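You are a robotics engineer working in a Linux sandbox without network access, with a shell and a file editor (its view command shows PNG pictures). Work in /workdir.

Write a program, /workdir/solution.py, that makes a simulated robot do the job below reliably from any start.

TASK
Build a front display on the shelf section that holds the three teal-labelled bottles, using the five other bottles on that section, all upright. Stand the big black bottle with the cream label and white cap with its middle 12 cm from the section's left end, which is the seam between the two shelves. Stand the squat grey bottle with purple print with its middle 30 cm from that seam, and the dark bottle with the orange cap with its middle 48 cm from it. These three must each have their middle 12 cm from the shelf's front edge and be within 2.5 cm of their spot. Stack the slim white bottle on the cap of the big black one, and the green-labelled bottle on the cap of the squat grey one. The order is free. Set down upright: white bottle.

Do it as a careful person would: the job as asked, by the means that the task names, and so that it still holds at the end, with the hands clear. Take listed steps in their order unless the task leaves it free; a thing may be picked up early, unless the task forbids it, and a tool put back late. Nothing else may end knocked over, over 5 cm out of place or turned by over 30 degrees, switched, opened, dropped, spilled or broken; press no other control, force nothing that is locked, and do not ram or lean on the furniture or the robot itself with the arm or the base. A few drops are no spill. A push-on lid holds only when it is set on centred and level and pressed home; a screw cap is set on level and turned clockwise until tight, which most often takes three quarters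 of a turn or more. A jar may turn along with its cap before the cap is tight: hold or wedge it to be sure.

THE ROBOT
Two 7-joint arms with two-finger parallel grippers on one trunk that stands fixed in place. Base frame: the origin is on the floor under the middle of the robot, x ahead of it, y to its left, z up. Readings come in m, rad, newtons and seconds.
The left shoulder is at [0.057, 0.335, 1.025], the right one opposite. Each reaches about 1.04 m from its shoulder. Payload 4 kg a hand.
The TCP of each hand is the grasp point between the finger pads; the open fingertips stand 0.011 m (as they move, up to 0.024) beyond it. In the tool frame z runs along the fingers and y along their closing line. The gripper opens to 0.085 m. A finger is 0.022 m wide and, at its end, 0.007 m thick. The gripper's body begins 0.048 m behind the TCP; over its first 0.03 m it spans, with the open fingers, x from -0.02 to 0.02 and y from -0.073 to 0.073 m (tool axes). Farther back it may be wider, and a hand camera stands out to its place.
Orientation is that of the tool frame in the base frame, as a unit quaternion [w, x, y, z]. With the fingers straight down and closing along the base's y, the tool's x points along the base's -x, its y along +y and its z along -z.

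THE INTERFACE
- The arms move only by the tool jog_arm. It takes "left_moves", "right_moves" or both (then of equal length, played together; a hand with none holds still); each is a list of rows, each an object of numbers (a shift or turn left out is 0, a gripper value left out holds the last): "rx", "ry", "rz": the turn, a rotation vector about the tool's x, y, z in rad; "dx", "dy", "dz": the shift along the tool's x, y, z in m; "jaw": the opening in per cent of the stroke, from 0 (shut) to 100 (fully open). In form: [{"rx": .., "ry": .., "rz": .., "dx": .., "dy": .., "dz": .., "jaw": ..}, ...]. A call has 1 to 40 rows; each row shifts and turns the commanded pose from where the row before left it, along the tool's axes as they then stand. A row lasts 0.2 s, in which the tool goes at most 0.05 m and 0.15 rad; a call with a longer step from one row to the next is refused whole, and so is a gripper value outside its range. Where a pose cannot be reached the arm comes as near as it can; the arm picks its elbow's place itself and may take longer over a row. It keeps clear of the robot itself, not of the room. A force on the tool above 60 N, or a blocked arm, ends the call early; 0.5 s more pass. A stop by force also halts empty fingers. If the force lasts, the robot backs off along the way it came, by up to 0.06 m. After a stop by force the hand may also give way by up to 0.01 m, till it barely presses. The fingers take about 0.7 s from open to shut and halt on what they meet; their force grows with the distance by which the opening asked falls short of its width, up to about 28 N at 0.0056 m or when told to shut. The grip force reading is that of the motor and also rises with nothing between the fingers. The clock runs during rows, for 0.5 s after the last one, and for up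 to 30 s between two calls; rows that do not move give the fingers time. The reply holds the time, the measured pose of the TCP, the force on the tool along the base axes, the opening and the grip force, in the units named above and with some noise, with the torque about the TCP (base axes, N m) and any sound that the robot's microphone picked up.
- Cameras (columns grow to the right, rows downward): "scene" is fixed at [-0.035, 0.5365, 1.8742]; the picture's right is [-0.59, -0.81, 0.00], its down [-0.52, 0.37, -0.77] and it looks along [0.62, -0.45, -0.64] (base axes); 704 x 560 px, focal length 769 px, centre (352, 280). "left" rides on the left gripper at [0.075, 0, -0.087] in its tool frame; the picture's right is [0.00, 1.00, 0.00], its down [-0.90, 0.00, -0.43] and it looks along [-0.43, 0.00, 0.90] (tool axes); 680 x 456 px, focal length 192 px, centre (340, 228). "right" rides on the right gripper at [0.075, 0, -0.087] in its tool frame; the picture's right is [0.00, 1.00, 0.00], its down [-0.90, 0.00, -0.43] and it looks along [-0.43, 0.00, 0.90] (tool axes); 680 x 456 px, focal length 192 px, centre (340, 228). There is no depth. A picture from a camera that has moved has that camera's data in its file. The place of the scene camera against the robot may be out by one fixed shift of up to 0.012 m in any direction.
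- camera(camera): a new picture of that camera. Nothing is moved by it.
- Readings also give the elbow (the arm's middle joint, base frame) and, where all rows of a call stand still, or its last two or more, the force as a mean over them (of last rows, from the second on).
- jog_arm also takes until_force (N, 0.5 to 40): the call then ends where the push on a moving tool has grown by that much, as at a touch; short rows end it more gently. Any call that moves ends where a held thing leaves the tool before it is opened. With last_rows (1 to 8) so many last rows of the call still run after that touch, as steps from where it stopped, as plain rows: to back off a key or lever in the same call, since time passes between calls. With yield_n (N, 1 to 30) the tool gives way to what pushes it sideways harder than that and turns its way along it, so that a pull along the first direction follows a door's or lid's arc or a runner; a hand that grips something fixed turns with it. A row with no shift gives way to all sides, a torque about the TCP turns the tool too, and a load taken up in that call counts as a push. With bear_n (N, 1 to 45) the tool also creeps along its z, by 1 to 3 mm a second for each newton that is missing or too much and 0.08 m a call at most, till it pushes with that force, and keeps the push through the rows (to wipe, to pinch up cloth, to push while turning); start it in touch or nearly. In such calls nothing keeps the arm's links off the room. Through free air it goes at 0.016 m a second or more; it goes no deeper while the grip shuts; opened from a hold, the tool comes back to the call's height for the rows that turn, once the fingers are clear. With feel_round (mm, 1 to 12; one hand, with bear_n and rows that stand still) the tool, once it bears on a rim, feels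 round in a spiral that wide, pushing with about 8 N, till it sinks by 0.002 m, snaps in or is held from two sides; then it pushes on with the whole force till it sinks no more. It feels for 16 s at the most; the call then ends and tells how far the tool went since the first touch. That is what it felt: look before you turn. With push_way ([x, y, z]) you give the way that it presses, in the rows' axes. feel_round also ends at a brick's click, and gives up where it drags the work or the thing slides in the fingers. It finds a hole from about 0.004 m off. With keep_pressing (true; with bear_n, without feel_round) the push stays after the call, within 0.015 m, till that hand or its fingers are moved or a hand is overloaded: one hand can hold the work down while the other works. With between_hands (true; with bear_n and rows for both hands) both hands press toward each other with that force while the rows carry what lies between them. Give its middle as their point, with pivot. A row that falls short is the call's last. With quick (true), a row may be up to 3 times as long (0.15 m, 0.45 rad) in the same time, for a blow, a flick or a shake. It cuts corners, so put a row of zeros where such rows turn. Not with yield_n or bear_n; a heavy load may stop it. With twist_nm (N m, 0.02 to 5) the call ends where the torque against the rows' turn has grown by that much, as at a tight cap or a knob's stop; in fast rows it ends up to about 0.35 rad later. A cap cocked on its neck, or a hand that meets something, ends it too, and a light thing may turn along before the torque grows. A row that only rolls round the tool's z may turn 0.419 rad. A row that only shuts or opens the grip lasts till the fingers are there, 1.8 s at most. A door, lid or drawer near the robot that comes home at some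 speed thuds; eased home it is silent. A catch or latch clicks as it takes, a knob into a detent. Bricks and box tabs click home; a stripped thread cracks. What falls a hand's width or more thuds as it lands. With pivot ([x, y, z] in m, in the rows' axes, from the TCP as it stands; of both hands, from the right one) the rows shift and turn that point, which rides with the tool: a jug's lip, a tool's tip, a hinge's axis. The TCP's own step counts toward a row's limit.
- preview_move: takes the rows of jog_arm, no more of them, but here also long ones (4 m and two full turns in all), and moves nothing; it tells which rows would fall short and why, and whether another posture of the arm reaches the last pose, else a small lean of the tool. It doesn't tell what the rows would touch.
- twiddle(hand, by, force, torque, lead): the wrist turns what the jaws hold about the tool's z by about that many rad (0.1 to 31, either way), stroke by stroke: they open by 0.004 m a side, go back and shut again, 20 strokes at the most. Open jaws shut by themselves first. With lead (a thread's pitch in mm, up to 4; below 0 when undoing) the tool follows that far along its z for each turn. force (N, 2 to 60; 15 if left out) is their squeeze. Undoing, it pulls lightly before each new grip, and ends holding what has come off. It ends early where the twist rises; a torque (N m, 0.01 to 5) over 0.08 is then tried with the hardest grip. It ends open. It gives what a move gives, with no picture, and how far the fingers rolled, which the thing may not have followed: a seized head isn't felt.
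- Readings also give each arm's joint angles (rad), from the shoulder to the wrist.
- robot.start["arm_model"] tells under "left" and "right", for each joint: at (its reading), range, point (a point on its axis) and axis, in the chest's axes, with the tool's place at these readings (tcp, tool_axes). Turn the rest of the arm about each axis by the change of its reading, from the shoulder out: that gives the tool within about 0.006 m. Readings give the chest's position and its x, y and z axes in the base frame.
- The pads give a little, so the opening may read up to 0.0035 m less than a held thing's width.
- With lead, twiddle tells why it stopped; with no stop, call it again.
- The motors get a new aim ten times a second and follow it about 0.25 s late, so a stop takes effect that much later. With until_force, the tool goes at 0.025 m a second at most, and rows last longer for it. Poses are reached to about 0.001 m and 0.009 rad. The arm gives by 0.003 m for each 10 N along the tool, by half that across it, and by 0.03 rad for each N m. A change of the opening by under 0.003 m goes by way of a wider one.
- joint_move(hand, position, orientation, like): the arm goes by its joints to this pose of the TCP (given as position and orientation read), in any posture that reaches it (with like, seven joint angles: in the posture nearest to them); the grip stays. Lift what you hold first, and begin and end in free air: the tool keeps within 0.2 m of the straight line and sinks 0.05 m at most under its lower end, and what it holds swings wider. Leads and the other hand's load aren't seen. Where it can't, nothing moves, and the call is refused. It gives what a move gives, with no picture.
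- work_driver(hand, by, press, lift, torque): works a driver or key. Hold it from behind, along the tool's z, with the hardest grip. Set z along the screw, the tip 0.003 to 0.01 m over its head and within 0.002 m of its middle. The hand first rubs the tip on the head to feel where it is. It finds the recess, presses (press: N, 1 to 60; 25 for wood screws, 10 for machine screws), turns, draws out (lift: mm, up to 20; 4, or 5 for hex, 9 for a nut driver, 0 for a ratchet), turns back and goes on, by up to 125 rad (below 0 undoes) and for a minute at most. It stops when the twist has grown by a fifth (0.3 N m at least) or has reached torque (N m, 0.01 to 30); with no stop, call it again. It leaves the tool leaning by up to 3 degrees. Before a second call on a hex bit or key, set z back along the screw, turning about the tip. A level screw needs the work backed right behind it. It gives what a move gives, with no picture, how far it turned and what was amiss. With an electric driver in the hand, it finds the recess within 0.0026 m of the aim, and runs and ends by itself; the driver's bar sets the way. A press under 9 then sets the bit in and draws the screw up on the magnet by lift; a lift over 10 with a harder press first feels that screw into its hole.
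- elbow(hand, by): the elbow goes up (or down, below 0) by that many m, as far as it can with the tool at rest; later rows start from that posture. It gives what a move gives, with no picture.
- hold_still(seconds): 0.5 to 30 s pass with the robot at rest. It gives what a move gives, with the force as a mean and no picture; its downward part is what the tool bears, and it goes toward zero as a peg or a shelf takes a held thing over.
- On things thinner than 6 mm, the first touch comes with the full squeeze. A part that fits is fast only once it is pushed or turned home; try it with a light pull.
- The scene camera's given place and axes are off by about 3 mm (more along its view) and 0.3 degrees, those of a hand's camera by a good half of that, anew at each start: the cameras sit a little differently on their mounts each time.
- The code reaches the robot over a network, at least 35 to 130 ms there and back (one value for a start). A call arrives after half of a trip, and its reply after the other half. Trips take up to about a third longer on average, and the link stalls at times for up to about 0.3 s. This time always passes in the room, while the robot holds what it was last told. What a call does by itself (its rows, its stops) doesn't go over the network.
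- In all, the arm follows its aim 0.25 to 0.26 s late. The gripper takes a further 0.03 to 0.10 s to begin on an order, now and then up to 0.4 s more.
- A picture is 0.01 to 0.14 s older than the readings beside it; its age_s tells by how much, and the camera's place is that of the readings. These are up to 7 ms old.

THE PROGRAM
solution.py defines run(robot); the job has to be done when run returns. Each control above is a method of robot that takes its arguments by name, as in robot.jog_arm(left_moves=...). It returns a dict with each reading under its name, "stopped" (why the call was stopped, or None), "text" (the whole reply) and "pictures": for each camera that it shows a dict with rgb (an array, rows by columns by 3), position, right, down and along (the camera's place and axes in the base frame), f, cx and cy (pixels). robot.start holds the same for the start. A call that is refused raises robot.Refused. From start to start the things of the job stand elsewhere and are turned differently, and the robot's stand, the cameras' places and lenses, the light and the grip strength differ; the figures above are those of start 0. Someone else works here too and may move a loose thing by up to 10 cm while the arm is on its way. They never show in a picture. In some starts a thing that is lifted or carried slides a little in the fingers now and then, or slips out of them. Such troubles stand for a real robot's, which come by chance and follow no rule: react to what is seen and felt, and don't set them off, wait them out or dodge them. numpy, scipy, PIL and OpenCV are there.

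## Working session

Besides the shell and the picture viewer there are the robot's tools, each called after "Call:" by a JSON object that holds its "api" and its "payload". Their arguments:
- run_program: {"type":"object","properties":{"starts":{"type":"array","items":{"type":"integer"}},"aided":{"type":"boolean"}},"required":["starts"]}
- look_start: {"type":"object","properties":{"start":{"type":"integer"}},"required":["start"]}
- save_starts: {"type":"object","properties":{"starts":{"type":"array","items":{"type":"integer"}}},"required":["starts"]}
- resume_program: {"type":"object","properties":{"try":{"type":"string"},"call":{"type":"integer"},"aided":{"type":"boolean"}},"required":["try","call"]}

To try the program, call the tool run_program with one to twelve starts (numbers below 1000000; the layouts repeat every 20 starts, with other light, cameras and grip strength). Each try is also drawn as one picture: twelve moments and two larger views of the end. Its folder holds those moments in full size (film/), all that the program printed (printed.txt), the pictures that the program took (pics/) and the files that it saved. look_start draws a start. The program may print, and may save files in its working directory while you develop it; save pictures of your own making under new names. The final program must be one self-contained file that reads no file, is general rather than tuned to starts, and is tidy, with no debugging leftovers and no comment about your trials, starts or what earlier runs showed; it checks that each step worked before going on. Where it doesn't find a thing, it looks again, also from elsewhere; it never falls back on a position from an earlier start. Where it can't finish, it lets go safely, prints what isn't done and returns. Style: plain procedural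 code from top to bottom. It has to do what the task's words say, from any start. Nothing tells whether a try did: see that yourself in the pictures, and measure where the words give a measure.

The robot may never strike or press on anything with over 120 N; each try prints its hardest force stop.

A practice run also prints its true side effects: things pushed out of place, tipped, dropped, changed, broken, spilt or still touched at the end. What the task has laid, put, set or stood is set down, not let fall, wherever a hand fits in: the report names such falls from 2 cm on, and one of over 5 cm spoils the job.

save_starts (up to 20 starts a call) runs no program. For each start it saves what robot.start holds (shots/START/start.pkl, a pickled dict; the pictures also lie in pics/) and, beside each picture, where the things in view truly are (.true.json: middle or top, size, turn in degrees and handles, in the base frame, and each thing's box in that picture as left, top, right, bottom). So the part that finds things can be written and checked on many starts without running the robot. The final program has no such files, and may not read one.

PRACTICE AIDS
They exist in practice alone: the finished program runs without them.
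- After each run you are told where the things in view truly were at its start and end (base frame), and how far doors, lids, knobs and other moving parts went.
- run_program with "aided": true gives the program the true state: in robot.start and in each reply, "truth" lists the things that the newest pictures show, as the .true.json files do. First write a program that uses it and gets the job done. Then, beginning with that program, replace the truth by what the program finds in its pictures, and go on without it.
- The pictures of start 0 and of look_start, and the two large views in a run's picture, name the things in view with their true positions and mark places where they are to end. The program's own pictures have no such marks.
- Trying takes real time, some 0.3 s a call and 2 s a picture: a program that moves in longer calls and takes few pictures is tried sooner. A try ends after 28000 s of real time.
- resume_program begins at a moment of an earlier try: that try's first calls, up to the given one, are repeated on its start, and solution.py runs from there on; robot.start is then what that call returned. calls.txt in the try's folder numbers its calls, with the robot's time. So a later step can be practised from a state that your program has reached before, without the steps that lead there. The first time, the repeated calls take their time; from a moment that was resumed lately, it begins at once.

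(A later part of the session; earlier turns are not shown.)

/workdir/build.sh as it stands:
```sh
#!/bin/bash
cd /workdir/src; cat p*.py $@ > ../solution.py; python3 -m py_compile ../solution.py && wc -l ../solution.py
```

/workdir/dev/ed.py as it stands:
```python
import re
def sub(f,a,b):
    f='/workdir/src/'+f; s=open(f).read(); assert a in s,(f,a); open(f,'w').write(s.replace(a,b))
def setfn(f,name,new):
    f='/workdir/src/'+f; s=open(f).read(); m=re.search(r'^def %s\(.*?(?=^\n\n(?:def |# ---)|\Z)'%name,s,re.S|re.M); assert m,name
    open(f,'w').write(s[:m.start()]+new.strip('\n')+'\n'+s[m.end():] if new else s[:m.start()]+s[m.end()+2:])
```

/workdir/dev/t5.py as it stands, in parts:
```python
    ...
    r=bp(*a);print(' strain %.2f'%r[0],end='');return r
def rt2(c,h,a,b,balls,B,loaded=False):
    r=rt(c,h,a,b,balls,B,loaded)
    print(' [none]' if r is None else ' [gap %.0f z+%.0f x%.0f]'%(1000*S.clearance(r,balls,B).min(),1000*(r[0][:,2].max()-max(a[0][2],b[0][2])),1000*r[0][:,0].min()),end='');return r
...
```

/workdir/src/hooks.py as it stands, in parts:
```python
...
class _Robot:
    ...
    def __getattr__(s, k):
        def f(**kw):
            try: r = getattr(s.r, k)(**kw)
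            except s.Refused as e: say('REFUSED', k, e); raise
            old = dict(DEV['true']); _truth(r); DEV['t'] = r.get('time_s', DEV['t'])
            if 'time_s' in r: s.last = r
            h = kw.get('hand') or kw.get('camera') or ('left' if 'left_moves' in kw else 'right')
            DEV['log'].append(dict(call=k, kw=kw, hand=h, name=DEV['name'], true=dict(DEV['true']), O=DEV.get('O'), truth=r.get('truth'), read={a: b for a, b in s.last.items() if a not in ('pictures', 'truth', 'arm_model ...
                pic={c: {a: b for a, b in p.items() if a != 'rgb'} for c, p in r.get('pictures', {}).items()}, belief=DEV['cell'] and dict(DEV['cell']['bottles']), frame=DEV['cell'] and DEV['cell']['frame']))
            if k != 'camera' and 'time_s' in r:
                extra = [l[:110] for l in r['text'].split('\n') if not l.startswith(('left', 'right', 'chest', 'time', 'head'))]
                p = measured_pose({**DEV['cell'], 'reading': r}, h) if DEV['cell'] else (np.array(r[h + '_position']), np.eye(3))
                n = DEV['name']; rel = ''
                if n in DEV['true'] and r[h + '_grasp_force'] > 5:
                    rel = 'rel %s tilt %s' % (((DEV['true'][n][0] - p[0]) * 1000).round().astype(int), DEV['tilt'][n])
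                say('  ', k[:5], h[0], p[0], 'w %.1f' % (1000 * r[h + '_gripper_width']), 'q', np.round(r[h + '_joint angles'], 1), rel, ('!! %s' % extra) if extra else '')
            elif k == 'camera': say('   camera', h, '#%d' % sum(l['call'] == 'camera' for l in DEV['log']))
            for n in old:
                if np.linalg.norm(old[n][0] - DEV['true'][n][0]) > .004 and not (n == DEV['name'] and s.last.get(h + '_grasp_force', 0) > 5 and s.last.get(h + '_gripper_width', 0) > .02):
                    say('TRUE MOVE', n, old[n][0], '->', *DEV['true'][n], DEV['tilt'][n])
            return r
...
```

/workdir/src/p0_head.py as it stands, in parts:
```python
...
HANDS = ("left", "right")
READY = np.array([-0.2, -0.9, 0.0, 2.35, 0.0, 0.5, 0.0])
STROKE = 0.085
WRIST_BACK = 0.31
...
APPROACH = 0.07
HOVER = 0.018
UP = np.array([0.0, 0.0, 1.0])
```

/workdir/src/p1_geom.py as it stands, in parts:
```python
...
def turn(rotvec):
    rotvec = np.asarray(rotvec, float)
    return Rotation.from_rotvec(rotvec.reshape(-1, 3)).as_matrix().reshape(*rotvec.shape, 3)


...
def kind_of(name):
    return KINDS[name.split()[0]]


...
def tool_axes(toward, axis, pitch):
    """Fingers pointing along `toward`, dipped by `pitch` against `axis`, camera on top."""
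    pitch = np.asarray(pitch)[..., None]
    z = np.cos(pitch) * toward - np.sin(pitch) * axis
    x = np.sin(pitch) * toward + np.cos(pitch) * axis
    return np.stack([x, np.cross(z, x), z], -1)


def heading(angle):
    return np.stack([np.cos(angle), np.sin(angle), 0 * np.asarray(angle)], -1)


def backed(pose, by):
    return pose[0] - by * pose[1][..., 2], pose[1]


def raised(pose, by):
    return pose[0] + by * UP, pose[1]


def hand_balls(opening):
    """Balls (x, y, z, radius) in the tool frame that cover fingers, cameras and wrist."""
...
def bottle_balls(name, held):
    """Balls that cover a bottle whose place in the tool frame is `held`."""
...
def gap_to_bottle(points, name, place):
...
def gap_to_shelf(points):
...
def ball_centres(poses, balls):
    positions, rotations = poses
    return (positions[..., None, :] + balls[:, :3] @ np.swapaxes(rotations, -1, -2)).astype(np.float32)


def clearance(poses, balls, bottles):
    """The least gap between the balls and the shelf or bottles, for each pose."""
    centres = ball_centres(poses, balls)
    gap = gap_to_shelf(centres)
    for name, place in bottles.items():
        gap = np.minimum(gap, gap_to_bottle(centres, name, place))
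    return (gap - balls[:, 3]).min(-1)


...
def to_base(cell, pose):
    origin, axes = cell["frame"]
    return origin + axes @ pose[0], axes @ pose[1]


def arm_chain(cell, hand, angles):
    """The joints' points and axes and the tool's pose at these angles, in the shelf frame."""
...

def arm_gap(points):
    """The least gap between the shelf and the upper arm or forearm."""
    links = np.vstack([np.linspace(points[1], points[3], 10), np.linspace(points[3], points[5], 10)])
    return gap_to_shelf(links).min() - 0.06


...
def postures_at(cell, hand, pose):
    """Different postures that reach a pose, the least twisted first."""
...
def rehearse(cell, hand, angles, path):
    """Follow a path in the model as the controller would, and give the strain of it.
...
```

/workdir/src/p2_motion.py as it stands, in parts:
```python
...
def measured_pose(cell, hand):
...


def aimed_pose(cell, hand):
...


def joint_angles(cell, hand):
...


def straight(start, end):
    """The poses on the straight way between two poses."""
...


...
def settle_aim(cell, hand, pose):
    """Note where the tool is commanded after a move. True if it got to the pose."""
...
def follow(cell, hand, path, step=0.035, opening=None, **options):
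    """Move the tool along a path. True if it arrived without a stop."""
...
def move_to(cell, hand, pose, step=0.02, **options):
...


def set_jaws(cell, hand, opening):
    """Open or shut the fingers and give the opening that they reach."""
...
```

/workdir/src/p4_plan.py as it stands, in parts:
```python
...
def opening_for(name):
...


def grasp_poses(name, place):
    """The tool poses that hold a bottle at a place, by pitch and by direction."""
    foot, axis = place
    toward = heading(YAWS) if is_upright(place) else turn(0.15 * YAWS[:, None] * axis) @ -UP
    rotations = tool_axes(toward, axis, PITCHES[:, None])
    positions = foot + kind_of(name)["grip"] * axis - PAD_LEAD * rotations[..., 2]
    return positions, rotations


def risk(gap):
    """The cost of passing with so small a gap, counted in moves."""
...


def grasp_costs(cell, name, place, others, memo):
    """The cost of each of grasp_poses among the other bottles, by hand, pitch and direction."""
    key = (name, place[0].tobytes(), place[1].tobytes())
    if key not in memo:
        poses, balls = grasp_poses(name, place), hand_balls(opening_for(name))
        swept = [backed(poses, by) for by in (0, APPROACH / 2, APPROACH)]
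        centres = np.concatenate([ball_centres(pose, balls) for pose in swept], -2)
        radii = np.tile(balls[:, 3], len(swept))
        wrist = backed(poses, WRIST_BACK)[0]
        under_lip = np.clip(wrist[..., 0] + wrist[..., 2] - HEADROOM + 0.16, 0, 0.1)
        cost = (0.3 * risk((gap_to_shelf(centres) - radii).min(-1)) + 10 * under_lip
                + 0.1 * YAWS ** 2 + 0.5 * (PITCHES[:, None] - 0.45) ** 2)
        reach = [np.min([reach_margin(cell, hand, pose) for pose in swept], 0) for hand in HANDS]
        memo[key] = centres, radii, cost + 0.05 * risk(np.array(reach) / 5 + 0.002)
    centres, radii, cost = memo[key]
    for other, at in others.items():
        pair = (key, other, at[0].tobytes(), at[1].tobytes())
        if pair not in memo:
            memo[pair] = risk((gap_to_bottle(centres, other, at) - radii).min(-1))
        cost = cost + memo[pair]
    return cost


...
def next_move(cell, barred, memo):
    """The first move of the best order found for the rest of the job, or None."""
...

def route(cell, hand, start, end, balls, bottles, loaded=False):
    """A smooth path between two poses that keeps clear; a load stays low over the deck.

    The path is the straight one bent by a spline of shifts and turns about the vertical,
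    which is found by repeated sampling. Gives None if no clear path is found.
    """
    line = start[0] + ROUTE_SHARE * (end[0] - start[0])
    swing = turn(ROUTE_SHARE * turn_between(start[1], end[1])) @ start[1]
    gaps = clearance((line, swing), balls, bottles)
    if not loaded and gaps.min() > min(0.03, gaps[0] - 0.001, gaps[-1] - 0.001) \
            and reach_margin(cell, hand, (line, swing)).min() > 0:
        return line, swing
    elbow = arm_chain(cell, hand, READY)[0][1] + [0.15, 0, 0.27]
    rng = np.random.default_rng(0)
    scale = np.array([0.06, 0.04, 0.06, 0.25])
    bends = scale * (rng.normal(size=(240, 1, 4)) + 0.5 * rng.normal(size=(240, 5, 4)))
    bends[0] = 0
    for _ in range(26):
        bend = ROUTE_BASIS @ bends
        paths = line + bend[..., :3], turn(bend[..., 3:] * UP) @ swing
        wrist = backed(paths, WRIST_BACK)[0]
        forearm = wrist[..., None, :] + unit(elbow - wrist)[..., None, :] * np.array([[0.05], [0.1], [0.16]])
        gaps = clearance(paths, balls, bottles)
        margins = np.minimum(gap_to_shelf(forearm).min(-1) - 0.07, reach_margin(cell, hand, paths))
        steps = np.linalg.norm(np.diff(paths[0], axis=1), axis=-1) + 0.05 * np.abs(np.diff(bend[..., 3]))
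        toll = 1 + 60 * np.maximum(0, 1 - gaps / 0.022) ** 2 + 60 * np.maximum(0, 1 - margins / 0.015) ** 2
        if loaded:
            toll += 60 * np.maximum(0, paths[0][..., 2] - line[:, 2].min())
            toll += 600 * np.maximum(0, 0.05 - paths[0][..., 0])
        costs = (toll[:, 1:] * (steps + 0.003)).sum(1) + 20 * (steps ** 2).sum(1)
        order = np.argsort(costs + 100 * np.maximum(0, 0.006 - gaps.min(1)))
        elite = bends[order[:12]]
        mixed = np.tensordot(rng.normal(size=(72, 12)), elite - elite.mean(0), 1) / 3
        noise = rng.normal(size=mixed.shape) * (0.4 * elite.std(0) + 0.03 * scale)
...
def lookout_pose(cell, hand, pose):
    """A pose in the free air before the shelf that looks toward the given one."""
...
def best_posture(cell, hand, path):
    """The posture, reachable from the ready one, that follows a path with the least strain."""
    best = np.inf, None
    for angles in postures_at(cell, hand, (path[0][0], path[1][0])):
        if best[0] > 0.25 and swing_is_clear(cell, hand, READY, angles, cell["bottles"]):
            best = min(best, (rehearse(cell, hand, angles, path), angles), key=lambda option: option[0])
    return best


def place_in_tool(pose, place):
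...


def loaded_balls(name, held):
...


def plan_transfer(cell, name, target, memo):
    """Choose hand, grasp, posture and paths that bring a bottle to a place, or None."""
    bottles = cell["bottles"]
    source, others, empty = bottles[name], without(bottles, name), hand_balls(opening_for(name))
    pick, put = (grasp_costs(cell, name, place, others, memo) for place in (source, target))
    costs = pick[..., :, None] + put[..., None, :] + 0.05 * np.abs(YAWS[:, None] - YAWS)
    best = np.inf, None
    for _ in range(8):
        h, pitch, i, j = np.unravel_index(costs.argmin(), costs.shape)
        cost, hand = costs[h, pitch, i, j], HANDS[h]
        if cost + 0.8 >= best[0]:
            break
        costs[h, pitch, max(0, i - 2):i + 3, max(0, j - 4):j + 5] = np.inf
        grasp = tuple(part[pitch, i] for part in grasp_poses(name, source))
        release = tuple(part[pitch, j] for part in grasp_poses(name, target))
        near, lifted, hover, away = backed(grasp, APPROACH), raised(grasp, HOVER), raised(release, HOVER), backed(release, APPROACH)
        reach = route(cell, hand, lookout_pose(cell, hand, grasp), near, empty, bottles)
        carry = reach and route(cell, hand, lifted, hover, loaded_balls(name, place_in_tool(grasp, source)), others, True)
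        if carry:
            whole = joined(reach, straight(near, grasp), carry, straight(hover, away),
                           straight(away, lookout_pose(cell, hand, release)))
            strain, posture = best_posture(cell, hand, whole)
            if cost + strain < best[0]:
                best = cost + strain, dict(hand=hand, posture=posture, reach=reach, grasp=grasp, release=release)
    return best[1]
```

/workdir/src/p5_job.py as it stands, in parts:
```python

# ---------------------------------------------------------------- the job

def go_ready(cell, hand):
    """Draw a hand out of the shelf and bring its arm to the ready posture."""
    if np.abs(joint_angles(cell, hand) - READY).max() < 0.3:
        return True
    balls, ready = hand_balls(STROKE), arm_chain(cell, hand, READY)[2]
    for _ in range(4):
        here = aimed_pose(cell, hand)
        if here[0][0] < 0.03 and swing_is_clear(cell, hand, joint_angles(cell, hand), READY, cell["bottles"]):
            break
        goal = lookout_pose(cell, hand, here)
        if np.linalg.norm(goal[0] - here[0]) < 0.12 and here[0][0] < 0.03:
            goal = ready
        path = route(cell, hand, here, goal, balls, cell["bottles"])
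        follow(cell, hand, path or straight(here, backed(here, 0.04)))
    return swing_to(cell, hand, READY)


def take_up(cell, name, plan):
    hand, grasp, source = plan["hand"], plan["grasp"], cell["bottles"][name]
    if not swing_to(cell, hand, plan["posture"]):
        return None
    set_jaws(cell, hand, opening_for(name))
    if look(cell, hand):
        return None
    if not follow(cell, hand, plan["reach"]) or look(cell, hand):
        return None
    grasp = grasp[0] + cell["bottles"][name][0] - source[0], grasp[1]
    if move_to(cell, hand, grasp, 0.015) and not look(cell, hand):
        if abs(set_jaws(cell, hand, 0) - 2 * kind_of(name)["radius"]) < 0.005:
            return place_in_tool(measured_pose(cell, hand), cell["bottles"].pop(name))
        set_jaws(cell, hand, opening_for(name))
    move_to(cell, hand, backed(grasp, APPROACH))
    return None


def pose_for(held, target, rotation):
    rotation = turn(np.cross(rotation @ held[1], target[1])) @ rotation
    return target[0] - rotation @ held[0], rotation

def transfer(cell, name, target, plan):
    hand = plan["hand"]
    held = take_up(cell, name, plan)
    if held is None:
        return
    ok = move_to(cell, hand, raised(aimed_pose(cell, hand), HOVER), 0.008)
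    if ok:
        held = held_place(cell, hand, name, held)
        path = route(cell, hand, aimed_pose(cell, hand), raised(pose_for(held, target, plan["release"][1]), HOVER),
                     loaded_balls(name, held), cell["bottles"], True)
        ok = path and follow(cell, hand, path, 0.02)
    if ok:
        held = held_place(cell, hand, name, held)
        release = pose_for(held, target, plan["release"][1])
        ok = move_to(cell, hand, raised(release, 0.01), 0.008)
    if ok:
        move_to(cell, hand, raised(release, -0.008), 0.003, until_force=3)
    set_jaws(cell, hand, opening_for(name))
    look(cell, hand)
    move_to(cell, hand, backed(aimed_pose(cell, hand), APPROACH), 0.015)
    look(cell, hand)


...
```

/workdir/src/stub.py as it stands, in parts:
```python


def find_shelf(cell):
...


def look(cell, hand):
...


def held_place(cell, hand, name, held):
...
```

View /tmp/m.png

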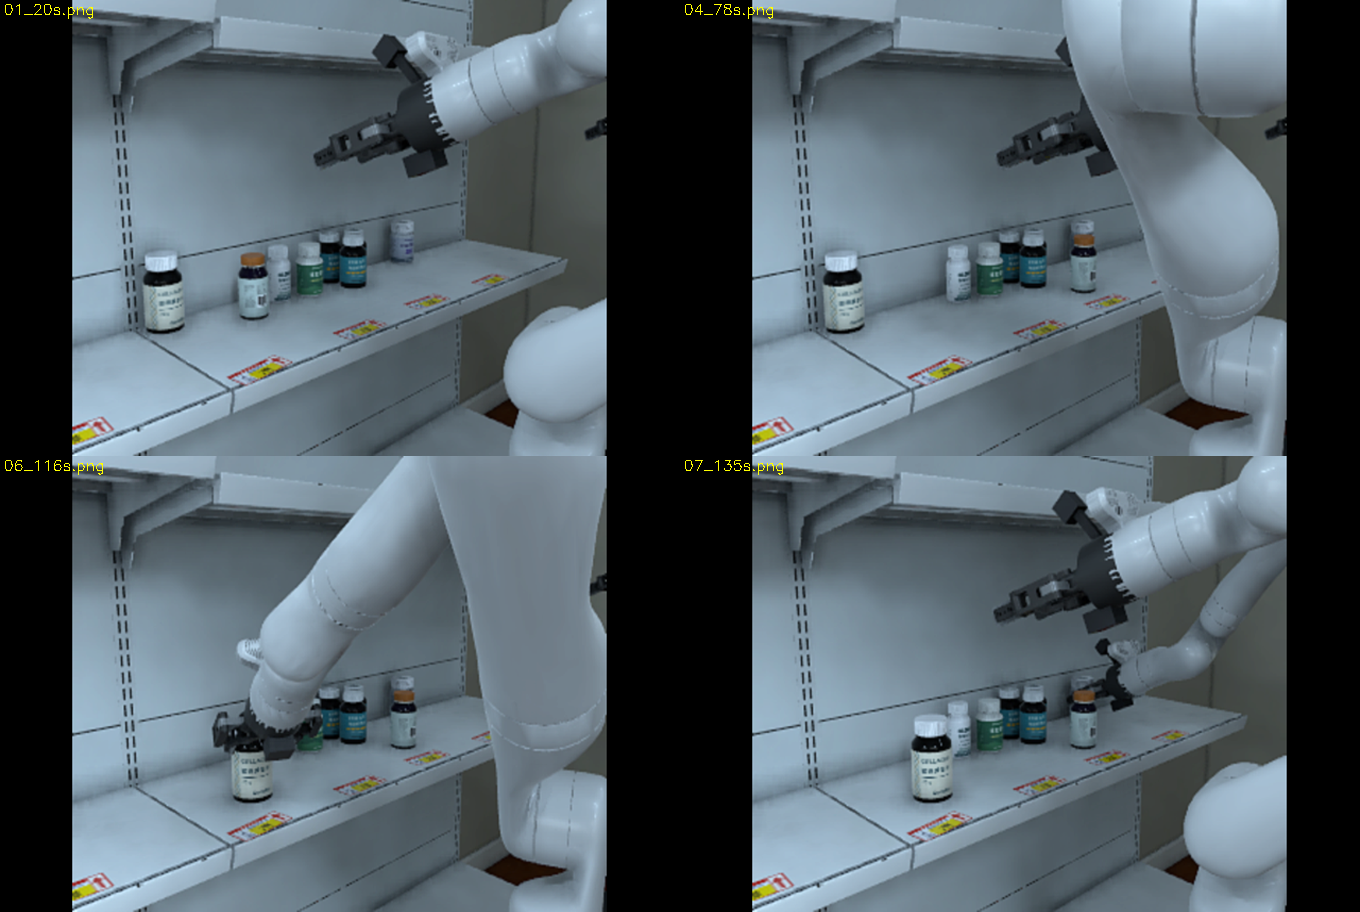

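```bash
cd /workdir/dev && python3 - <<'E'
from ed import *
sub('p0_head.py','HOVER = 0.018\n','HOVER = 0.018\nSLIDE = 0.028\nMAST = np.array([-0.08, 0.0])\n')
setfn('p1_geom.py','arm_gap','''
def arm_gap(cell, points):
    """The least gap between the upper arm or forearm and the shelf or the robot's mast."""
    links = np.vstack([np.linspace(points[1], points[3], 10), np.linspace(points[3], points[5], 10)])
    origin, axes = cell["frame"]
    to_mast = np.linalg.norm((origin + links @ axes.T)[:, :2] - MAST, axis=1) - 0.07
    return min(gap_to_shelf(links).min(), to_mast.min()) - 0.06
''')
sub('p1_geom.py','arm_gap(points)\n','arm_gap(cell, points)\n')
setfn('p1_geom.py','swing_is_clear','''
def swing_is_clear(cell, hand, start, end):
    """Whether the arm can go by its joints from one posture to another."""
    balls, least = hand_balls(STROKE), None
    for angles in np.linspace(start, end, 3 + int(np.abs(end - start).max() / 0.12)):
        points, _, tool = arm_chain(cell, hand, angles)
        gap = min(arm_gap(cell, points), clearance(tool, balls, cell["bottles"]), tool[0][2] - 0.1)
        least = min(0.03, gap - 0.002) if least is None else least
        if gap < least:
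            return False
    return True


def swings_between(cell, hand, start, end):
    """Clear ways by the joints between two postures, direct or by way of a third one."""
    rng = np.random.default_rng(0)
    low, high = cell["arms"][hand]["range"].T
    for spread in np.sqrt(np.linspace(0, 0.6, 80)):
        via = np.clip((start + end) / 2 + spread * rng.normal(size=7), low + 0.1, high - 0.1)
        if swing_is_clear(cell, hand, start, via) and swing_is_clear(cell, hand, end, via):
            yield start, via, end
''')
setfn('p1_geom.py','clearance','''
def clearance(poses, balls, bottles, shelf=True):
    """The least gap between the balls and the shelf or bottles, for each pose."""
    centres = ball_centres(poses, balls)
    gap = gap_to_shelf(centres) if shelf else np.ones(centres.shape[:-1])
    for name, place in bottles.items():
        gap = np.minimum(gap, gap_to_bottle(centres, name, place))
    return (gap - balls[:, 3]).min(-1)
''')
setfn('p2_motion.py','swing_to','''
def swing_leg(cell, hand, angles):
    """Go by the joints straight to a posture. True if the tool got to that posture's pose."""
    pose = arm_chain(cell, hand, angles)[2]
    position, rotation = to_base(cell, pose)
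    x, y, z, w = Rotation.from_matrix(rotation).as_quat().tolist()
    try:
        cell["reading"] = cell["robot"].joint_move(hand=hand, position=position.tolist(),
                                                   orientation=[w, x, y, z], like=angles.tolist())
    except cell["robot"].Refused:
        return False
    return settle_aim(cell, hand, pose)


def swing_to(cell, hand, angles):
    """Go by the joints to a posture, in short legs along a clear way. True if it got there."""
    for attempt in range(4):
        ways = swings_between(cell, hand, joint_angles(cell, hand), angles)
        way = next(itertools.islice(ways, 3 * attempt, None), None)
        if way is None:
            break
        legs = [leg for start, end in zip(way, way[1:])
                for leg in np.linspace(start, end, 2 + int(np.abs(end - start).max() / 1.2))[1:]]
        if all(swing_leg(cell, hand, leg) for leg in legs):
            return True
    return False
''')
sub('p4_plan.py','''        if best[0] > 0.25 and swing_is_clear(cell, hand, READY, angles, cell["bottles"]):
            best = min(best, (rehearse(cell, hand, angles, path), angles), key=lambda option: option[0])
''','''        strain = rehearse(cell, hand, angles, path) if best[0] > 0.25 else np.inf
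        if strain < best[0] and any(swings_between(cell, hand, READY, angles)):
            best = strain, angles
''')
sub('p4_plan.py','def route(cell, hand, start, end, balls, bottles, loaded=False):','def route(cell, hand, start, end, balls, bottles, load=None):')
sub('p4_plan.py','''    """A smooth path between two poses that keeps clear; a load stays low over the deck.

    The path is the straight one bent by a spline of shifts and turns about the vertical,
    which is found by repeated sampling. Gives None if no clear path is found.
    """
''','''    """A smooth path between two poses that keeps clear, or None.

    The path is the straight one bent by a spline of shifts and turns about the vertical,
    which is found by repeated sampling. A load stays low over the deck, but passes over
    other bottles with room to slide down in the fingers.
    """
    loaded = load is not None
    balls = np.vstack([balls, load]) if loaded else balls
''')
sub('p4_plan.py','''        gaps = clearance(paths, balls, bottles)
        margins''','''        gaps = clearance(paths, balls, bottles)
        if loaded:
            gaps = np.minimum(gaps, clearance(raised(paths, -SLIDE), load, bottles, shelf=False))
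        margins''')
sub('p4_plan.py','''        cost = (0.3 * risk((gap_to_shelf(centres) - radii).min(-1)) + 10 * under_lip
''','''        overhead = clearance(raised(poses, hover_over(place)), balls, {})
        cost = (0.3 * risk(np.minimum((gap_to_shelf(centres) - radii).min(-1), overhead)) + 10 * under_lip
''')
sub('p4_plan.py','''        wrist = backed(poses, WRIST_BACK)[0]
        under_lip''','''        wrist = backed(raised(poses, hover_over(place) - HOVER), WRIST_BACK)[0]
        under_lip''')
sub('p4_plan.py','def grasp_poses(','''def hover_over(place):
    """How far a bottle is held over a place on the deck or on another bottle."""
    return HOVER + SLIDE * (place[0][2] > 0.05)


def grasp_poses(''')
setfn('p4_plan.py','loaded_balls','''
def carry_route(cell, hand, name, held, start, end, others):
    return route(cell, hand, start, end, hand_balls(2 * kind_of(name)["radius"]), others, bottle_balls(name, held))
''')
sub('p4_plan.py','''        near, lifted, hover, away = backed(grasp, APPROACH), raised(grasp, HOVER), raised(release, HOVER), backed(release, APPROACH)
''','''        near, away = backed(grasp, APPROACH), backed(release, APPROACH)
        lifted, hover = raised(grasp, hover_over(source)), raised(release, hover_over(target))
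''')
sub('p4_plan.py','route(cell, hand, lifted, hover, loaded_balls(name, place_in_tool(grasp, source)), others, True)','carry_route(cell, hand, name, place_in_tool(grasp, source), lifted, hover, others)')
sub('p4_plan.py','dict(hand=hand, posture=posture, reach=reach, grasp=grasp, release=release)','dict(hand=hand, posture=posture, reach=reach, pitch=pitch,\n                                           grasp=grasp, release=release)')
open('/workdir/src/p5_job.py','w').write('''

# ---------------------------------------------------------------- the job

def stages_of(path, length):
    """Cut a path into equal stages of at most this length."""
    gone = np.r_[0, np.cumsum(np.linalg.norm(np.diff(path[0], axis=0), axis=1))]
    cuts = np.searchsorted(gone, np.linspace(0, gone[-1], 2 + int(gone[-1] / length))[:-1]).tolist() + [len(gone)]
    return [(path[0][a:b + 1], path[1][a:b + 1]) for a, b in zip(cuts, cuts[1:])]


def go_ready(cell, hand):
    """Draw a hand out of the shelf and bring its arm to the ready posture."""
    for _ in range(3):
        if np.abs(joint_angles(cell, hand) - READY).max() < 0.3:
            return True
        here = aimed_pose(cell, hand)
        lookout = lookout_pose(cell, hand, here)
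        path = route(cell, hand, here, lookout, hand_balls(cell["reading"][hand + "_gripper_width"]), cell["bottles"])
        follow(cell, hand, path or straight(here, backed(here, 0.04)))
        look(cell, hand)
        if swing_to(cell, hand, READY):
            return True
    return False


def take_up(cell, name, plan):
    """Reach for a bottle, looking on the way, and grip it. Gives its place in the tool, or None."""
    hand, grasp, source = plan["hand"], plan["grasp"], cell["bottles"][name]
    if not swing_to(cell, hand, plan["posture"]):
        return None
    set_jaws(cell, hand, opening_for(name))
    for stage in stages_of(plan["reach"], 0.13):
        if look(cell, hand) or not follow(cell, hand, stage):
            return None
    if look(cell, hand):
        return None
    grasp = grasp[0] + cell["bottles"][name][0] - source[0], grasp[1]
    if move_to(cell, hand, grasp, 0.015) and not look(cell, hand):
        if abs(set_jaws(cell, hand, 0) - 2 * kind_of(name)["radius"]) < 0.005:
            return place_in_tool(measured_pose(cell, hand), cell["bottles"].pop(name))
        set_jaws(cell, hand, opening_for(name))
    move_to(cell, hand, backed(grasp, APPROACH), 0.015)
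    return None


def pose_for(held, target, rotation):
    """The pose, turned nearly as given, that brings a held bottle to a place."""
    rotation = turn(np.cross(rotation @ held[1], target[1])) @ rotation
    return target[0] - rotation @ held[0], rotation


def carry(cell, hand, name, held, target, rotation):
    """Bring a held bottle over a place, checking it in the fingers after each stage.

    Gives its place in the tool (None if it has slipped out) and whether it got there.
    """
    stages = []
    for _ in range(14):
        if not stages:
            hover = raised(pose_for(held, target, rotation), hover_over(target))
            path = carry_route(cell, hand, name, held, aimed_pose(cell, hand), hover, cell["bottles"])
            if path is None:
                break
            stages = stages_of(path, 0.14)
        moved = follow(cell, hand, stages.pop(0), 0.022)
        before, held = held, held_place(cell, hand, name, held)
        if held is None:
            break
        if moved and not stages:
            return held, True
        if not moved or np.linalg.norm(held[0] - before[0]) > 0.006:
            here = aimed_pose(cell, hand)
            move_to(cell, hand, raised(here, max(0.002, here[1][2] @ (before[0] - held[0]))), 0.01)
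            stages = []
    return held, False


def set_down(cell, hand, name, held, target, rotation):
    release = pose_for(held, target, rotation)
    if move_to(cell, hand, raised(release, 0.01), 0.01):
        held = held_place(cell, hand, name, held)
        if held:
            move_to(cell, hand, raised(pose_for(held, target, rotation), -0.008), 0.003, until_force=3)


def transfer(cell, name, target, plan):
    hand, source = plan["hand"], cell["bottles"][name]
    held = take_up(cell, name, plan)
    if held is None:
        return
    move_to(cell, hand, raised(aimed_pose(cell, hand), hover_over(source)), 0.008)
    held = held_place(cell, hand, name, held)
    if held:
        held, there = carry(cell, hand, name, held, target, plan["release"][1])
        if there:
            set_down(cell, hand, name, held, target, plan["release"][1])
    set_jaws(cell, hand, opening_for(name))
    look(cell, hand)
    move_to(cell, hand, backed(aimed_pose(cell, hand), APPROACH), 0.015)
    look(cell, hand)


def survey(cell):
    for hand, ys in (("left", (-0.05, -0.27)), ("right", (-0.68, -0.48))):
        for y in ys:
            pose = lookout_pose(cell, hand, (np.array([0.1, y, 0]), tool_axes(heading(0), UP, 0.4)))
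            if any(swing_to(cell, hand, angles) for angles in postures_at(cell, hand, pose)[:3]):
                set_jaws(cell, hand, STROKE)
                look(cell, hand)
        swing_to(cell, hand, READY)


def run(robot):
    start = robot.start
    cell = dict(robot=robot, reading=start, frame=(np.zeros(3), np.eye(3)), bottles={},
                chest=(np.array(start["chest position"]), np.array(start["chest axes"]).T),
                arms={hand: {key: np.array(value) for key, value in start["arm_model"][hand].items()} for hand in HANDS})
    cell["aim"] = {hand: measured_pose(cell, hand) for hand in HANDS}
    for hand in HANDS:
        position, rotation = aimed_pose(cell, hand)
        move_to(cell, hand, (np.array([0.27, *position[1:]]), rotation), 0.035)
        swing_leg(cell, hand, READY)
    find_shelf(cell)
    survey(cell)
    for _ in range(12):
        memo, barred = {}, set()
        plan = None
        while not plan and len(barred) < 3:
            move = next_move(cell, barred, memo)
            if not move:
                return
            barred.add((move[0], move[1][0].tobytes()))
            plan = plan_transfer(cell, *move, memo)
        if not plan:
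            return
        transfer(cell, *move, plan)
        go_ready(cell, plan["hand"])
''')
sub('stub.py','''    return place_in_tool(''','''    if cell['reading'][hand + '_gripper_width'] < .02: return None
    return place_in_tool(''')
sub('hooks.py',"if not l.startswith(('left', 'right', 'chest', 'time', 'head'))","if not l.startswith(('left', 'right', 'chest', 'time', 'head', 'stops so'))")
E
sed -i 's/def rt2(c,h,a,b,balls,B,loaded=False)/def rt2(c,h,a,b,balls,B,loaded=None)/' t5.py
cd .. && ./build.sh stub.py hooks.py && cd dev && (python3 t5.py 0 2 > o1 & python3 t5.py 9 11 > o2; wait; cat o1 o2 | cut -c1-330)
```

```text
905 ../solution.py
(array([0.325, 0.383, 1.209]), array([[ 0.363,  0.199,  0.91 ],
       [ 0.073, -0.98 ,  0.185],
       [ 0.929, -0.   , -0.37 ]]))
start 0
  green [ 0.2  -0.57  0.  ] [gap 35 z+0 x0] [gap 23 z+7 x125] strain 0.07 ('left', array([ 0.5,  0.1, -0.1,  2.2, -0.7, -0.4,  0.6])) t 2.6
  orange [ 0.12 -0.48  0.  ] [gap 35 z+0 x0] [gap 28 z+5 x116] strain 0.16 ('left', array([-0.1, -0. , -0.1,  2.3,  0.4, -0.3, -0.3])) t 1.7
  black [ 0.12 -0.12  0.  ] [gap 35 z+0 x0] [gap 21 z+5 x115] strain 0.08 ('left', array([ 0.1, -0.1, -0. ,  2.3, -0.3, -0.3,  0.2])) t 1.5
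  white [ 0.12  -0.12   0.117] [gap 34 z+0 x0] [gap 20 z+4 x116] strain 0.06 ('left', array([ 0.7,  0.4, -0.4,  1.7, -1.7, -1.3,  1.1])) t 1.4
  grey [ 0.12 -0.3   0.  ] [gap 33 z+0 x0] [gap 7 z+8 x46] strain 0.17 ('right', array([-0.6,  0.3,  0.3,  1.9,  1.8, -1.3, -1. ])) t 1.2
  green [ 0.12  -0.3    0.088] [gap 35 z+0 x0] [gap 23 z+11 x116] strain 0.07 ('right', array([-1.6,  0.7, -1.7,  2.1, -0. ,  0.1,  0.8])) t 1.1
start 2
  orange [ 0.12 -0.48  0.  ] [gap 30 z+0 x0] [gap 30 z+5 x116] strain 0.11 ('left', array([-0.6, -0.3,  0.3,  2.4,  1.8, -1.1, -1.1])) t 5.3
  black [ 0.12 -0.12  0.  ] [gap 30 z+0 x0] [gap 21 z+5 x116] strain 0.11 ('left', array([ 0.4, -0.7,  0.7,  2.4, -0. ,  0.2,  0.5])) t 4.0
  grey [ 0.12 -0.3   0.  ] [gap 35 z+0 x0] [gap 23 z+133 x109] strain 0.14 ('right', array([ 0.8, -0.1, -0.4,  2.4, -1.7, -1. ,  1. ])) t 2.5
  white [ 0.12  -0.12   0.117] [gap 10 z+0 x0] [gap 11 z+0 x116] strain 0.94 [gap 10 z+0 x0] [gap 11 z+0 x116] strain 0.94 ('left', array([ 1.2, -1.2,  0.9,  2.3,  0.8,  0.6,  0.1])) t 6.1
  green [ 0.12  -0.3    0.088] [gap 11 z+87 x-46] [gap 12 z+7 x116] strain inf [gap 11 z+87 x-46] [gap 12 z+6 x117] strain 1.21 [gap 11 z+87 x-46] [gap 12 z+4 x117] strain inf [gap 13 z+45 x0] [gap 10 z+38 x116] strain inf [gap 13 z+45 x0] [gap 10 z+32 x117] strain inf [gap 13 z+45 x0] [gap 10 z+32 x117] strain inf ('left', arra
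(array([0.325, 0.383, 1.209]), array([[ 0.363,  0.199,  0.91 ],
       [ 0.073, -0.98 ,  0.185],
       [ 0.929, -0.   , -0.37 ]]))
start 9
  orange [ 0.12 -0.48  0.  ] [gap 35 z+0 x0] [gap 41 z+5 x115] strain 0.09 ('left', array([ 0.5,  0.1,  0.1,  2.2, -0.8, -0.4,  0.6])) t 5.7
  black [ 0.12 -0.12  0.  ] [gap 35 z+0 x0] [gap 21 z+5 x115] strain 0.08 ('left', array([ 0.4,  0.1,  0.1,  2.2, -0.7, -0.4,  0.5])) t 4.7
  green [ 0.2  -0.03  0.  ] [gap 35 z+0 x0] [gap 11 z+85 x148] strain 0.15 ('left', array([ 0.5,  0.4, -0.4,  1.8, -1.4, -0.8,  1.1])) t 2.5
  white [ 0.12  -0.12   0.117] [gap 36 z+0 x0] [gap 21 z+5 x115] strain 0.07 ('left', array([ 0.5,  0.4, -0.4,  1.8, -1.4, -0.9,  1.1])) t 1.3
  grey [ 0.12 -0.3   0.  ] [gap 35 z+0 x0] [gap 20 z+133 x115] strain 0.09 ('right', array([-1.1,  0.2, -1.3,  2.2, -0.5, -0.4,  0.7])) t 1.2
  green [ 0.12  -0.3    0.088] [gap 29 z+0 x0] [gap 20 z+6 x41] strain 0.16 ('left', array([-0.4,  0.3,  0.2,  2. ,  1.6, -1. , -1. ])) t 0.9
start 11
  green [ 0.2  -0.57  0.  ] [gap 35 z+0 x0] [gap 22 z+6 x131] strain 0.07 ('left', array([-0. ,  0.2, -0.4,  2. , -0.6, -0.3,  0.6])) t 2.8
  orange [ 0.12 -0.48  0.  ] [gap 35 z+0 x0] [gap 34 z+4 x113] strain 0.13 ('left', array([ 0.4,  0.2,  0.3,  2.1, -0.8, -0.3,  0.6])) t 2.0
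  black [ 0.12 -0.12  0.  ] [gap 35 z+0 x0] [gap 32 z+6 x115] strain 0.05 ('left', array([-0.4,  0.2, -0.2,  2.1,  0.6, -0.3, -0.5])) t 2.5
  white [ 0.12  -0.12   0.117] [gap 36 z+0 x0] [gap 23 z+5 x115] strain 0.16 ('left', array([ 0.3,  0.3, -0.3,  1.9, -1.3, -0.7,  1. ])) t 2.4
  grey [ 0.12 -0.3   0.  ] [gap 33 z+0 x0] [gap 7 z+18 x46] strain 0.24 ('right', array([-1.3,  0.8, -1.4,  1.8,  0. ,  0.2,  0.9])) t 2.1
  green [ 0.12  -0.3    0.088] [gap 35 z+0 x0] [gap 21 z+12 x116] strain 0.06 ('right', array([-0.9,  0.5, -1.2,  1.9,  0.6, -0.1, -0.1])) t 1.7
```

Call:
{"api": "run_program", "payload": {"starts": [1,3,4,5,6,7,8,9], "aided": true}}

```text
start 1: the program ran to its end; ended at 370 s after 220 calls; force stops 0; side effects: none; picture: runs/006_start1/film.png
truly, at the start (base frame, m): collagen bottle middle [0.761, 0.37, 0.987], turned 169.0 degrees; right bay main shelf top [0.66, -0.071, 0.93], turned -90.0 degrees; zinc bottle middle [0.77, -0.24, 0.972], turned -100.0 degrees; lutein bottle middle [0.706, 0.184, 0.979], turned -22.0 degrees; calcium bottle middle [0.782, 0.164, 0.976], turned -68.0 degrees; spirulina bottle middle [0.74, 0.07, 0.974], turned -90.0 degrees; price card middle [0.552, -0.055, 0.93], turned -92.0 degrees; price card middle [0.545, -0.26, 0.93], turned -88.0 degrees; price card middle [0.547, 0.592, 0.93], turned -92.0 degrees; bottle cap middle [0.721, -0.03, 1.017], turned -115.0 degrees; price card middle [0.543, 0.13, 0.93], turned -89.0 degrees; bottle cap middle [0.673, 0.628, 1.032], turned -95.0 degrees
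truly, at the end (base frame, m): collagen bottle middle [0.63, 0.28, 0.987], turned 166.0 degrees; right bay main shelf top [0.66, -0.071, 0.93], turned -90.0 degrees; zinc bottle middle [0.63, 0.1, 0.972], turned -124.0 degrees; lutein bottle middle [0.63, -0.081, 0.979], turned -22.0 degrees; calcium bottle middle [0.629, 0.28, 1.093], turned -68.0 degrees; spirulina bottle middle [0.629, 0.099, 1.062], turned -57.0 degrees; bottle cap middle [0.629, 0.28, 1.133], turned -68.0 degrees; price card middle [0.535, 0.338, 0.93], turned -82.0 degrees; bottle cap middle [0.63, 0.28, 1.036], turned 166.0 degrees; price card middle [0.545, -0.26, 0.93], turned -88.0 degrees; price card middle [0.547, 0.592, 0.93], turned -92.0 degrees; bottle cap middle [0.629, 0.099, 1.101], turned -57.0 degrees; price card middle [0.543, 0.13, 0.93], turned -89.0 degrees

start 3: the program ran to its end; ended at 376 s after 229 calls; force stops 0; side effects: none; picture: runs/006_start3/film.png
truly, at the start (base frame, m): collagen bottle middle [0.723, 0.407, 0.987], turned -98.0 degrees; right bay main shelf top [0.61, -0.021, 0.93], turned -90.0 degrees; zinc bottle middle [0.72, -0.19, 0.972], turned -100.0 degrees; lutein bottle middle [0.67, 0.31, 0.979], turned -90.0 degrees; calcium bottle middle [0.718, 0.201, 0.976], turned 142.0 degrees; spirulina bottle middle [0.69, 0.12, 0.974], turned -90.0 degrees; price card middle [0.502, -0.005, 0.93], turned -92.0 degrees; bottle cap middle [0.671, 0.02, 1.017], turned -115.0 degrees; price card middle [0.495, -0.21, 0.93], turned -88.0 degrees; price card middle [0.497, 0.642, 0.93], turned -92.0 degrees; price card middle [0.493, 0.18, 0.93], turned -89.0 degrees; bottle cap middle [0.714, -0.025, 1.017], turned -90.0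 degrees; fish oil bottle middle [0.671, 0.02, 0.975], turned -115.0 degrees; bottle cap middle [0.623, 0.678, 1.032], turned -95.0 degrees; bottle cap middle [0.69, 0.12, 1.013], turned -90.0 degrees; bottle cap middle [0.727, 0.034, 1.017], turned -95.0 degrees
truly, at the end (base frame, m): collagen bottle middle [0.58, 0.33, 0.987], turned -80.0 degrees; right bay main shelf top [0.61, -0.021, 0.93], turned -90.0 degrees; zinc bottle middle [0.58, 0.15, 0.972], turned -90.0 degrees; lutein bottle middle [0.58, -0.031, 0.979], turned -102.0 degrees; calcium bottle middle [0.58, 0.331, 1.093], turned 154.0 degrees; spirulina bottle middle [0.581, 0.15, 1.062], turned -84.0 degrees; bottle cap middle [0.58, 0.331, 1.133], turned 154.0 degrees; bottle cap middle [0.58, 0.33, 1.036], turned -80.0 degrees; price card middle [0.485, 0.388, 0.93], turned -82.0 degrees; bottle cap middle [0.581, 0.15, 1.101], turned -84.0 degrees; price card middle [0.495, -0.21, 0.93], turned -88.0 degrees; price card middle [0.493, 0.18, 0.93], turned -89.0 degrees; bottle cap middle [0.58, 0.15, 1.009], turned -90.0 degrees; price card middle [0.497, 0.642, 0.93], turned -92.0 degrees

start 4: the program ran to its end; ended at 328 s after 209 calls; force stops 0; side effects: none; picture: runs/006_start4/film.png
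truly, at the start (base frame, m): collagen bottle middle [0.823, 0.307, 0.987], turned -98.0 degrees; right bay main shelf top [0.71, -0.121, 0.93], turned -90.0 degrees; zinc bottle middle [0.82, -0.29, 0.972], turned -100.0 degrees; lutein bottle middle [0.776, 0.213, 0.979], turned 97.0 degrees; calcium bottle middle [0.832, 0.114, 0.976], turned -68.0 degrees; spirulina bottle middle [0.79, 0.02, 0.974], turned -90.0 degrees; price card middle [0.602, -0.105, 0.93], turned -92.0 degrees; price card middle [0.597, 0.542, 0.93], turned -92.0 degrees; price card middle [0.595, -0.31, 0.93], turned -88.0 degrees; price card middle [0.593, 0.08, 0.93], turned -89.0 degrees
truly, at the end (base frame, m): collagen bottle middle [0.68, 0.23, 0.987], turned -92.0 degrees; right bay main shelf top [0.71, -0.121, 0.93], turned -90.0 degrees; zinc bottle middle [0.68, 0.05, 0.972], turned -126.0 degrees; lutein bottle middle [0.681, -0.129, 0.979], turned 94.0 degrees; calcium bottle middle [0.68, 0.229, 1.093], turned -68.0 degrees; spirulina bottle middle [0.68, 0.05, 1.062], turned -105.0 degrees; price card middle [0.585, 0.288, 0.93], turned -82.0 degrees; bottle cap middle [0.68, 0.229, 1.133], turned -68.0 degrees; price card middle [0.595, -0.31, 0.93], turned -88.0 degrees; bottle cap middle [0.68, 0.23, 1.036], turned -92.0 degrees; price card middle [0.597, 0.542, 0.93], turned -92.0 degrees

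start 5: the program ran to its end; ended at 342 s after 210 calls; force stops 0; side effects: none; picture: runs/006_start5/film.png
truly, at the start (base frame, m): collagen bottle middle [0.823, 0.357, 0.987], turned -98.0 degrees; right bay main shelf top [0.71, -0.071, 0.93], turned -90.0 degrees; zinc bottle middle [0.82, -0.24, 0.972], turned -100.0 degrees; lutein bottle middle [0.769, 0.272, 0.979], turned 151.0 degrees; calcium bottle middle [0.832, 0.164, 0.976], turned -68.0 degrees; spirulina bottle middle [0.79, 0.07, 0.974], turned -90.0 degrees; price card middle [0.602, -0.055, 0.93], turned -92.0 degrees; price card middle [0.595, -0.26, 0.93], turned -88.0 degrees; price card middle [0.597, 0.592, 0.93], turned -92.0 degrees; price card middle [0.593, 0.13, 0.93], turned -89.0 degrees
truly, at the end (base frame, m): collagen bottle middle [0.679, 0.279, 0.987], turned -92.0 degrees; right bay main shelf top [0.71, -0.071, 0.93], turned -90.0 degrees; zinc bottle middle [0.68, 0.1, 0.972], turned -124.0 degrees; lutein bottle middle [0.679, -0.08, 0.979], turned 151.0 degrees; calcium bottle middle [0.68, 0.279, 1.093], turned -67.0 degrees; spirulina bottle middle [0.681, 0.101, 1.062], turned -104.0 degrees; bottle cap middle [0.68, 0.279, 1.133], turned -67.0 degrees; price card middle [0.585, 0.338, 0.93], turned -82.0 degrees; bottle cap middle [0.679, 0.279, 1.036], turned -92.0 degrees; price card middle [0.595, -0.26, 0.93], turned -88.0 degrees; price card middle [0.597, 0.592, 0.93], turned -92.0 degrees

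start 6: the program ran to its end; ended at 328 s after 209 calls; force stops 0; side effects: none; picture: runs/006_start6/film.png
truly, at the start (base frame, m): collagen bottle middle [0.873, 0.257, 0.987], turned -98.0 degrees; right bay main shelf top [0.76, -0.171, 0.93], turned -90.0 degrees; zinc bottle middle [0.87, -0.34, 0.972], turned -100.0 degrees; lutein bottle middle [0.812, 0.172, 0.979], turned -178.0 degrees; calcium bottle middle [0.871, 0.05, 0.976], turned -115.0 degrees; spirulina bottle middle [0.84, -0.03, 0.974], turned -90.0 degrees; price card middle [0.652, -0.155, 0.93], turned -92.0 degrees; price card middle [0.635, 0.238, 0.93], turned -82.0 degrees; price card middle [0.643, 0.03, 0.93], turned -89.0 degrees
truly, at the end (base frame, m): collagen bottle middle [0.73, 0.18, 0.987], turned -98.0 degrees; right bay main shelf top [0.76, -0.171, 0.93], turned -90.0 degrees; zinc bottle middle [0.73, 0.001, 0.972], turned -124.0 degrees; lutein bottle middle [0.73, -0.18, 0.979], turned -178.0 degrees; calcium bottle middle [0.73, 0.18, 1.093], turned -114.0 degrees; spirulina bottle middle [0.729, 0.001, 1.062], turned -108.0 degrees; price card middle [0.645, -0.36, 0.93], turned -88.0 degrees; price card middle [0.647, 0.492, 0.93], turned -92.0 degrees; price card middle [0.635, 0.238, 0.93], turned -82.0 degrees

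start 7: the program ran to its end; ended at 345 s after 214 calls; force stops 0; side effects: none; picture: runs/006_start7/film.png
truly, at the start (base frame, m): collagen bottle middle [0.873, 0.257, 0.987], turned -98.0 degrees; right bay main shelf top [0.76, -0.171, 0.93], turned -90.0 degrees; zinc bottle middle [0.87, -0.34, 0.972], turned -100.0 degrees; lutein bottle middle [0.822, 0.135, 0.979], turned -143.0 degrees; calcium bottle middle [0.867, 0.049, 0.976], turned -176.0 degrees; spirulina bottle middle [0.84, -0.03, 0.974], turned -90.0 degrees; price card middle [0.652, -0.155, 0.93], turned -92.0 degrees; price card middle [0.643, 0.03, 0.93], turned -89.0 degrees
truly, at the end (base frame, m): collagen bottle middle [0.73, 0.181, 0.987], turned -98.0 degrees; right bay main shelf top [0.76, -0.171, 0.93], turned -90.0 degrees; zinc bottle middle [0.731, 0.0, 0.972], turned -100.0 degrees; lutein bottle middle [0.731, -0.18, 0.979], turned -143.0 degrees; calcium bottle middle [0.73, 0.181, 1.093], turned -175.0 degrees; spirulina bottle middle [0.731, 0.0, 1.062], turned -89.0 degrees; price card middle [0.645, -0.36, 0.93], turned -88.0 degrees; price card middle [0.647, 0.492, 0.93], turned -92.0 degrees; price card middle [0.635, 0.238, 0.93], turned -82.0 degrees

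start 8: the program ran to its end; ended at 355 s after 216 calls; force stops 0; side effects: none; picture: runs/006_start8/film.png
truly, at the start (base frame, m): collagen bottle middle [0.723, 0.507, 0.987], turned -98.0 degrees; right bay main shelf top [0.61, 0.079, 0.93], turned -90.0 degrees; zinc bottle middle [0.72, -0.09, 0.972], turned -100.0 degrees; lutein bottle middle [0.675, 0.394, 0.979], turned -148.0 degrees; calcium bottle middle [0.707, 0.317, 0.976], turned 6.0 degrees; spirulina bottle middle [0.69, 0.22, 0.974], turned -90.0 degrees; price card middle [0.495, -0.11, 0.93], turned -88.0 degrees; price card middle [0.493, 0.28, 0.93], turned -89.0 degrees; price card middle [0.502, 0.095, 0.93], turned -92.0 degrees; price card middle [0.485, 0.488, 0.93], turned -82.0 degrees; bottle cap middle [0.671, 0.12, 1.017], turned -115.0 degrees; bottle cap middle [0.675, 0.394, 1.024], turned -148.0 degrees; bottle cap middle [0.72, -0.09, 1.009], turned -100.0 degrees; bottle cap middle [0.714, 0.075, 1.017], turned -90.0 degrees; fish oil bottle middle [0.671, 0.12, 0.975], turned -115.0 degrees; bottle cap middle [0.69, 0.22, 1.013], turned -90.0 degrees
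truly, at the end (base frame, m): collagen bottle middle [0.58, 0.429, 0.987], turned -121.0 degrees; right bay main shelf top [0.61, 0.079, 0.93], turned -90.0 degrees; zinc bottle middle [0.58, 0.249, 0.972], turned -87.0 degrees; lutein bottle middle [0.58, 0.07, 0.979], turned -124.0 degrees; calcium bottle middle [0.58, 0.428, 1.093], turned -13.0 degrees; spirulina bottle middle [0.58, 0.249, 1.062], turned -91.0 degrees; bottle cap middle [0.58, 0.428, 1.133], turned -13.0 degrees; bottle cap middle [0.58, 0.249, 1.101], turned -91.0 degrees; bottle cap middle [0.58, 0.429, 1.036], turned -121.0 degrees; price card middle [0.485, 0.488, 0.93], turned -82.0 degrees; price card middle [0.493, 0.28, 0.93], turned -89.0 degrees; bottle cap middle [0.58, 0.249, 1.009], turned -87.0 degrees; price card middle [0.495, -0.11, 0.93], turned -88.0 degrees; price card middle [0.502, 0.095, 0.93], turned -92.0 degrees; bottle cap middle [0.58, 0.07, 1.024], turned -124.0 degrees

start 9: the program ran to its end; ended at 338 s after 213 calls; force stops 0; side effects: none; picture: runs/006_start9/film.png
truly, at the start (base frame, m): collagen bottle middle [0.873, 0.257, 0.987], turned -98.0 degrees; right bay main shelf top [0.76, -0.171, 0.93], turned -90.0 degrees; zinc bottle middle [0.87, -0.34, 0.972], turned -100.0 degrees; lutein bottle middle [0.812, 0.166, 0.979], turned -111.0 degrees; calcium bottle middle [0.861, 0.038, 0.976], turned -26.0 degrees; spirulina bottle middle [0.84, -0.03, 0.974], turned -90.0 degrees; price card middle [0.635, 0.238, 0.93], turned -82.0 degrees; price card middle [0.652, -0.155, 0.93], turned -92.0 degrees; price card middle [0.643, 0.03, 0.93], turned -89.0 degrees
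truly, at the end (base frame, m): collagen bottle middle [0.73, 0.18, 0.987], turned -99.0 degrees; right bay main shelf top [0.76, -0.171, 0.93], turned -90.0 degrees; zinc bottle middle [0.729, -0.001, 0.972], turned -99.0 degrees; lutein bottle middle [0.73, -0.18, 0.979], turned -111.0 degrees; calcium bottle middle [0.731, 0.18, 1.093], turned -26.0 degrees; spirulina bottle middle [0.729, -0.001, 1.062], turned -94.0 degrees; price card middle [0.645, -0.36, 0.93], turned -88.0 degrees; price card middle [0.647, 0.492, 0.93], turned -92.0 degrees; price card middle [0.635, 0.238, 0.93], turned -82.0 degrees
```

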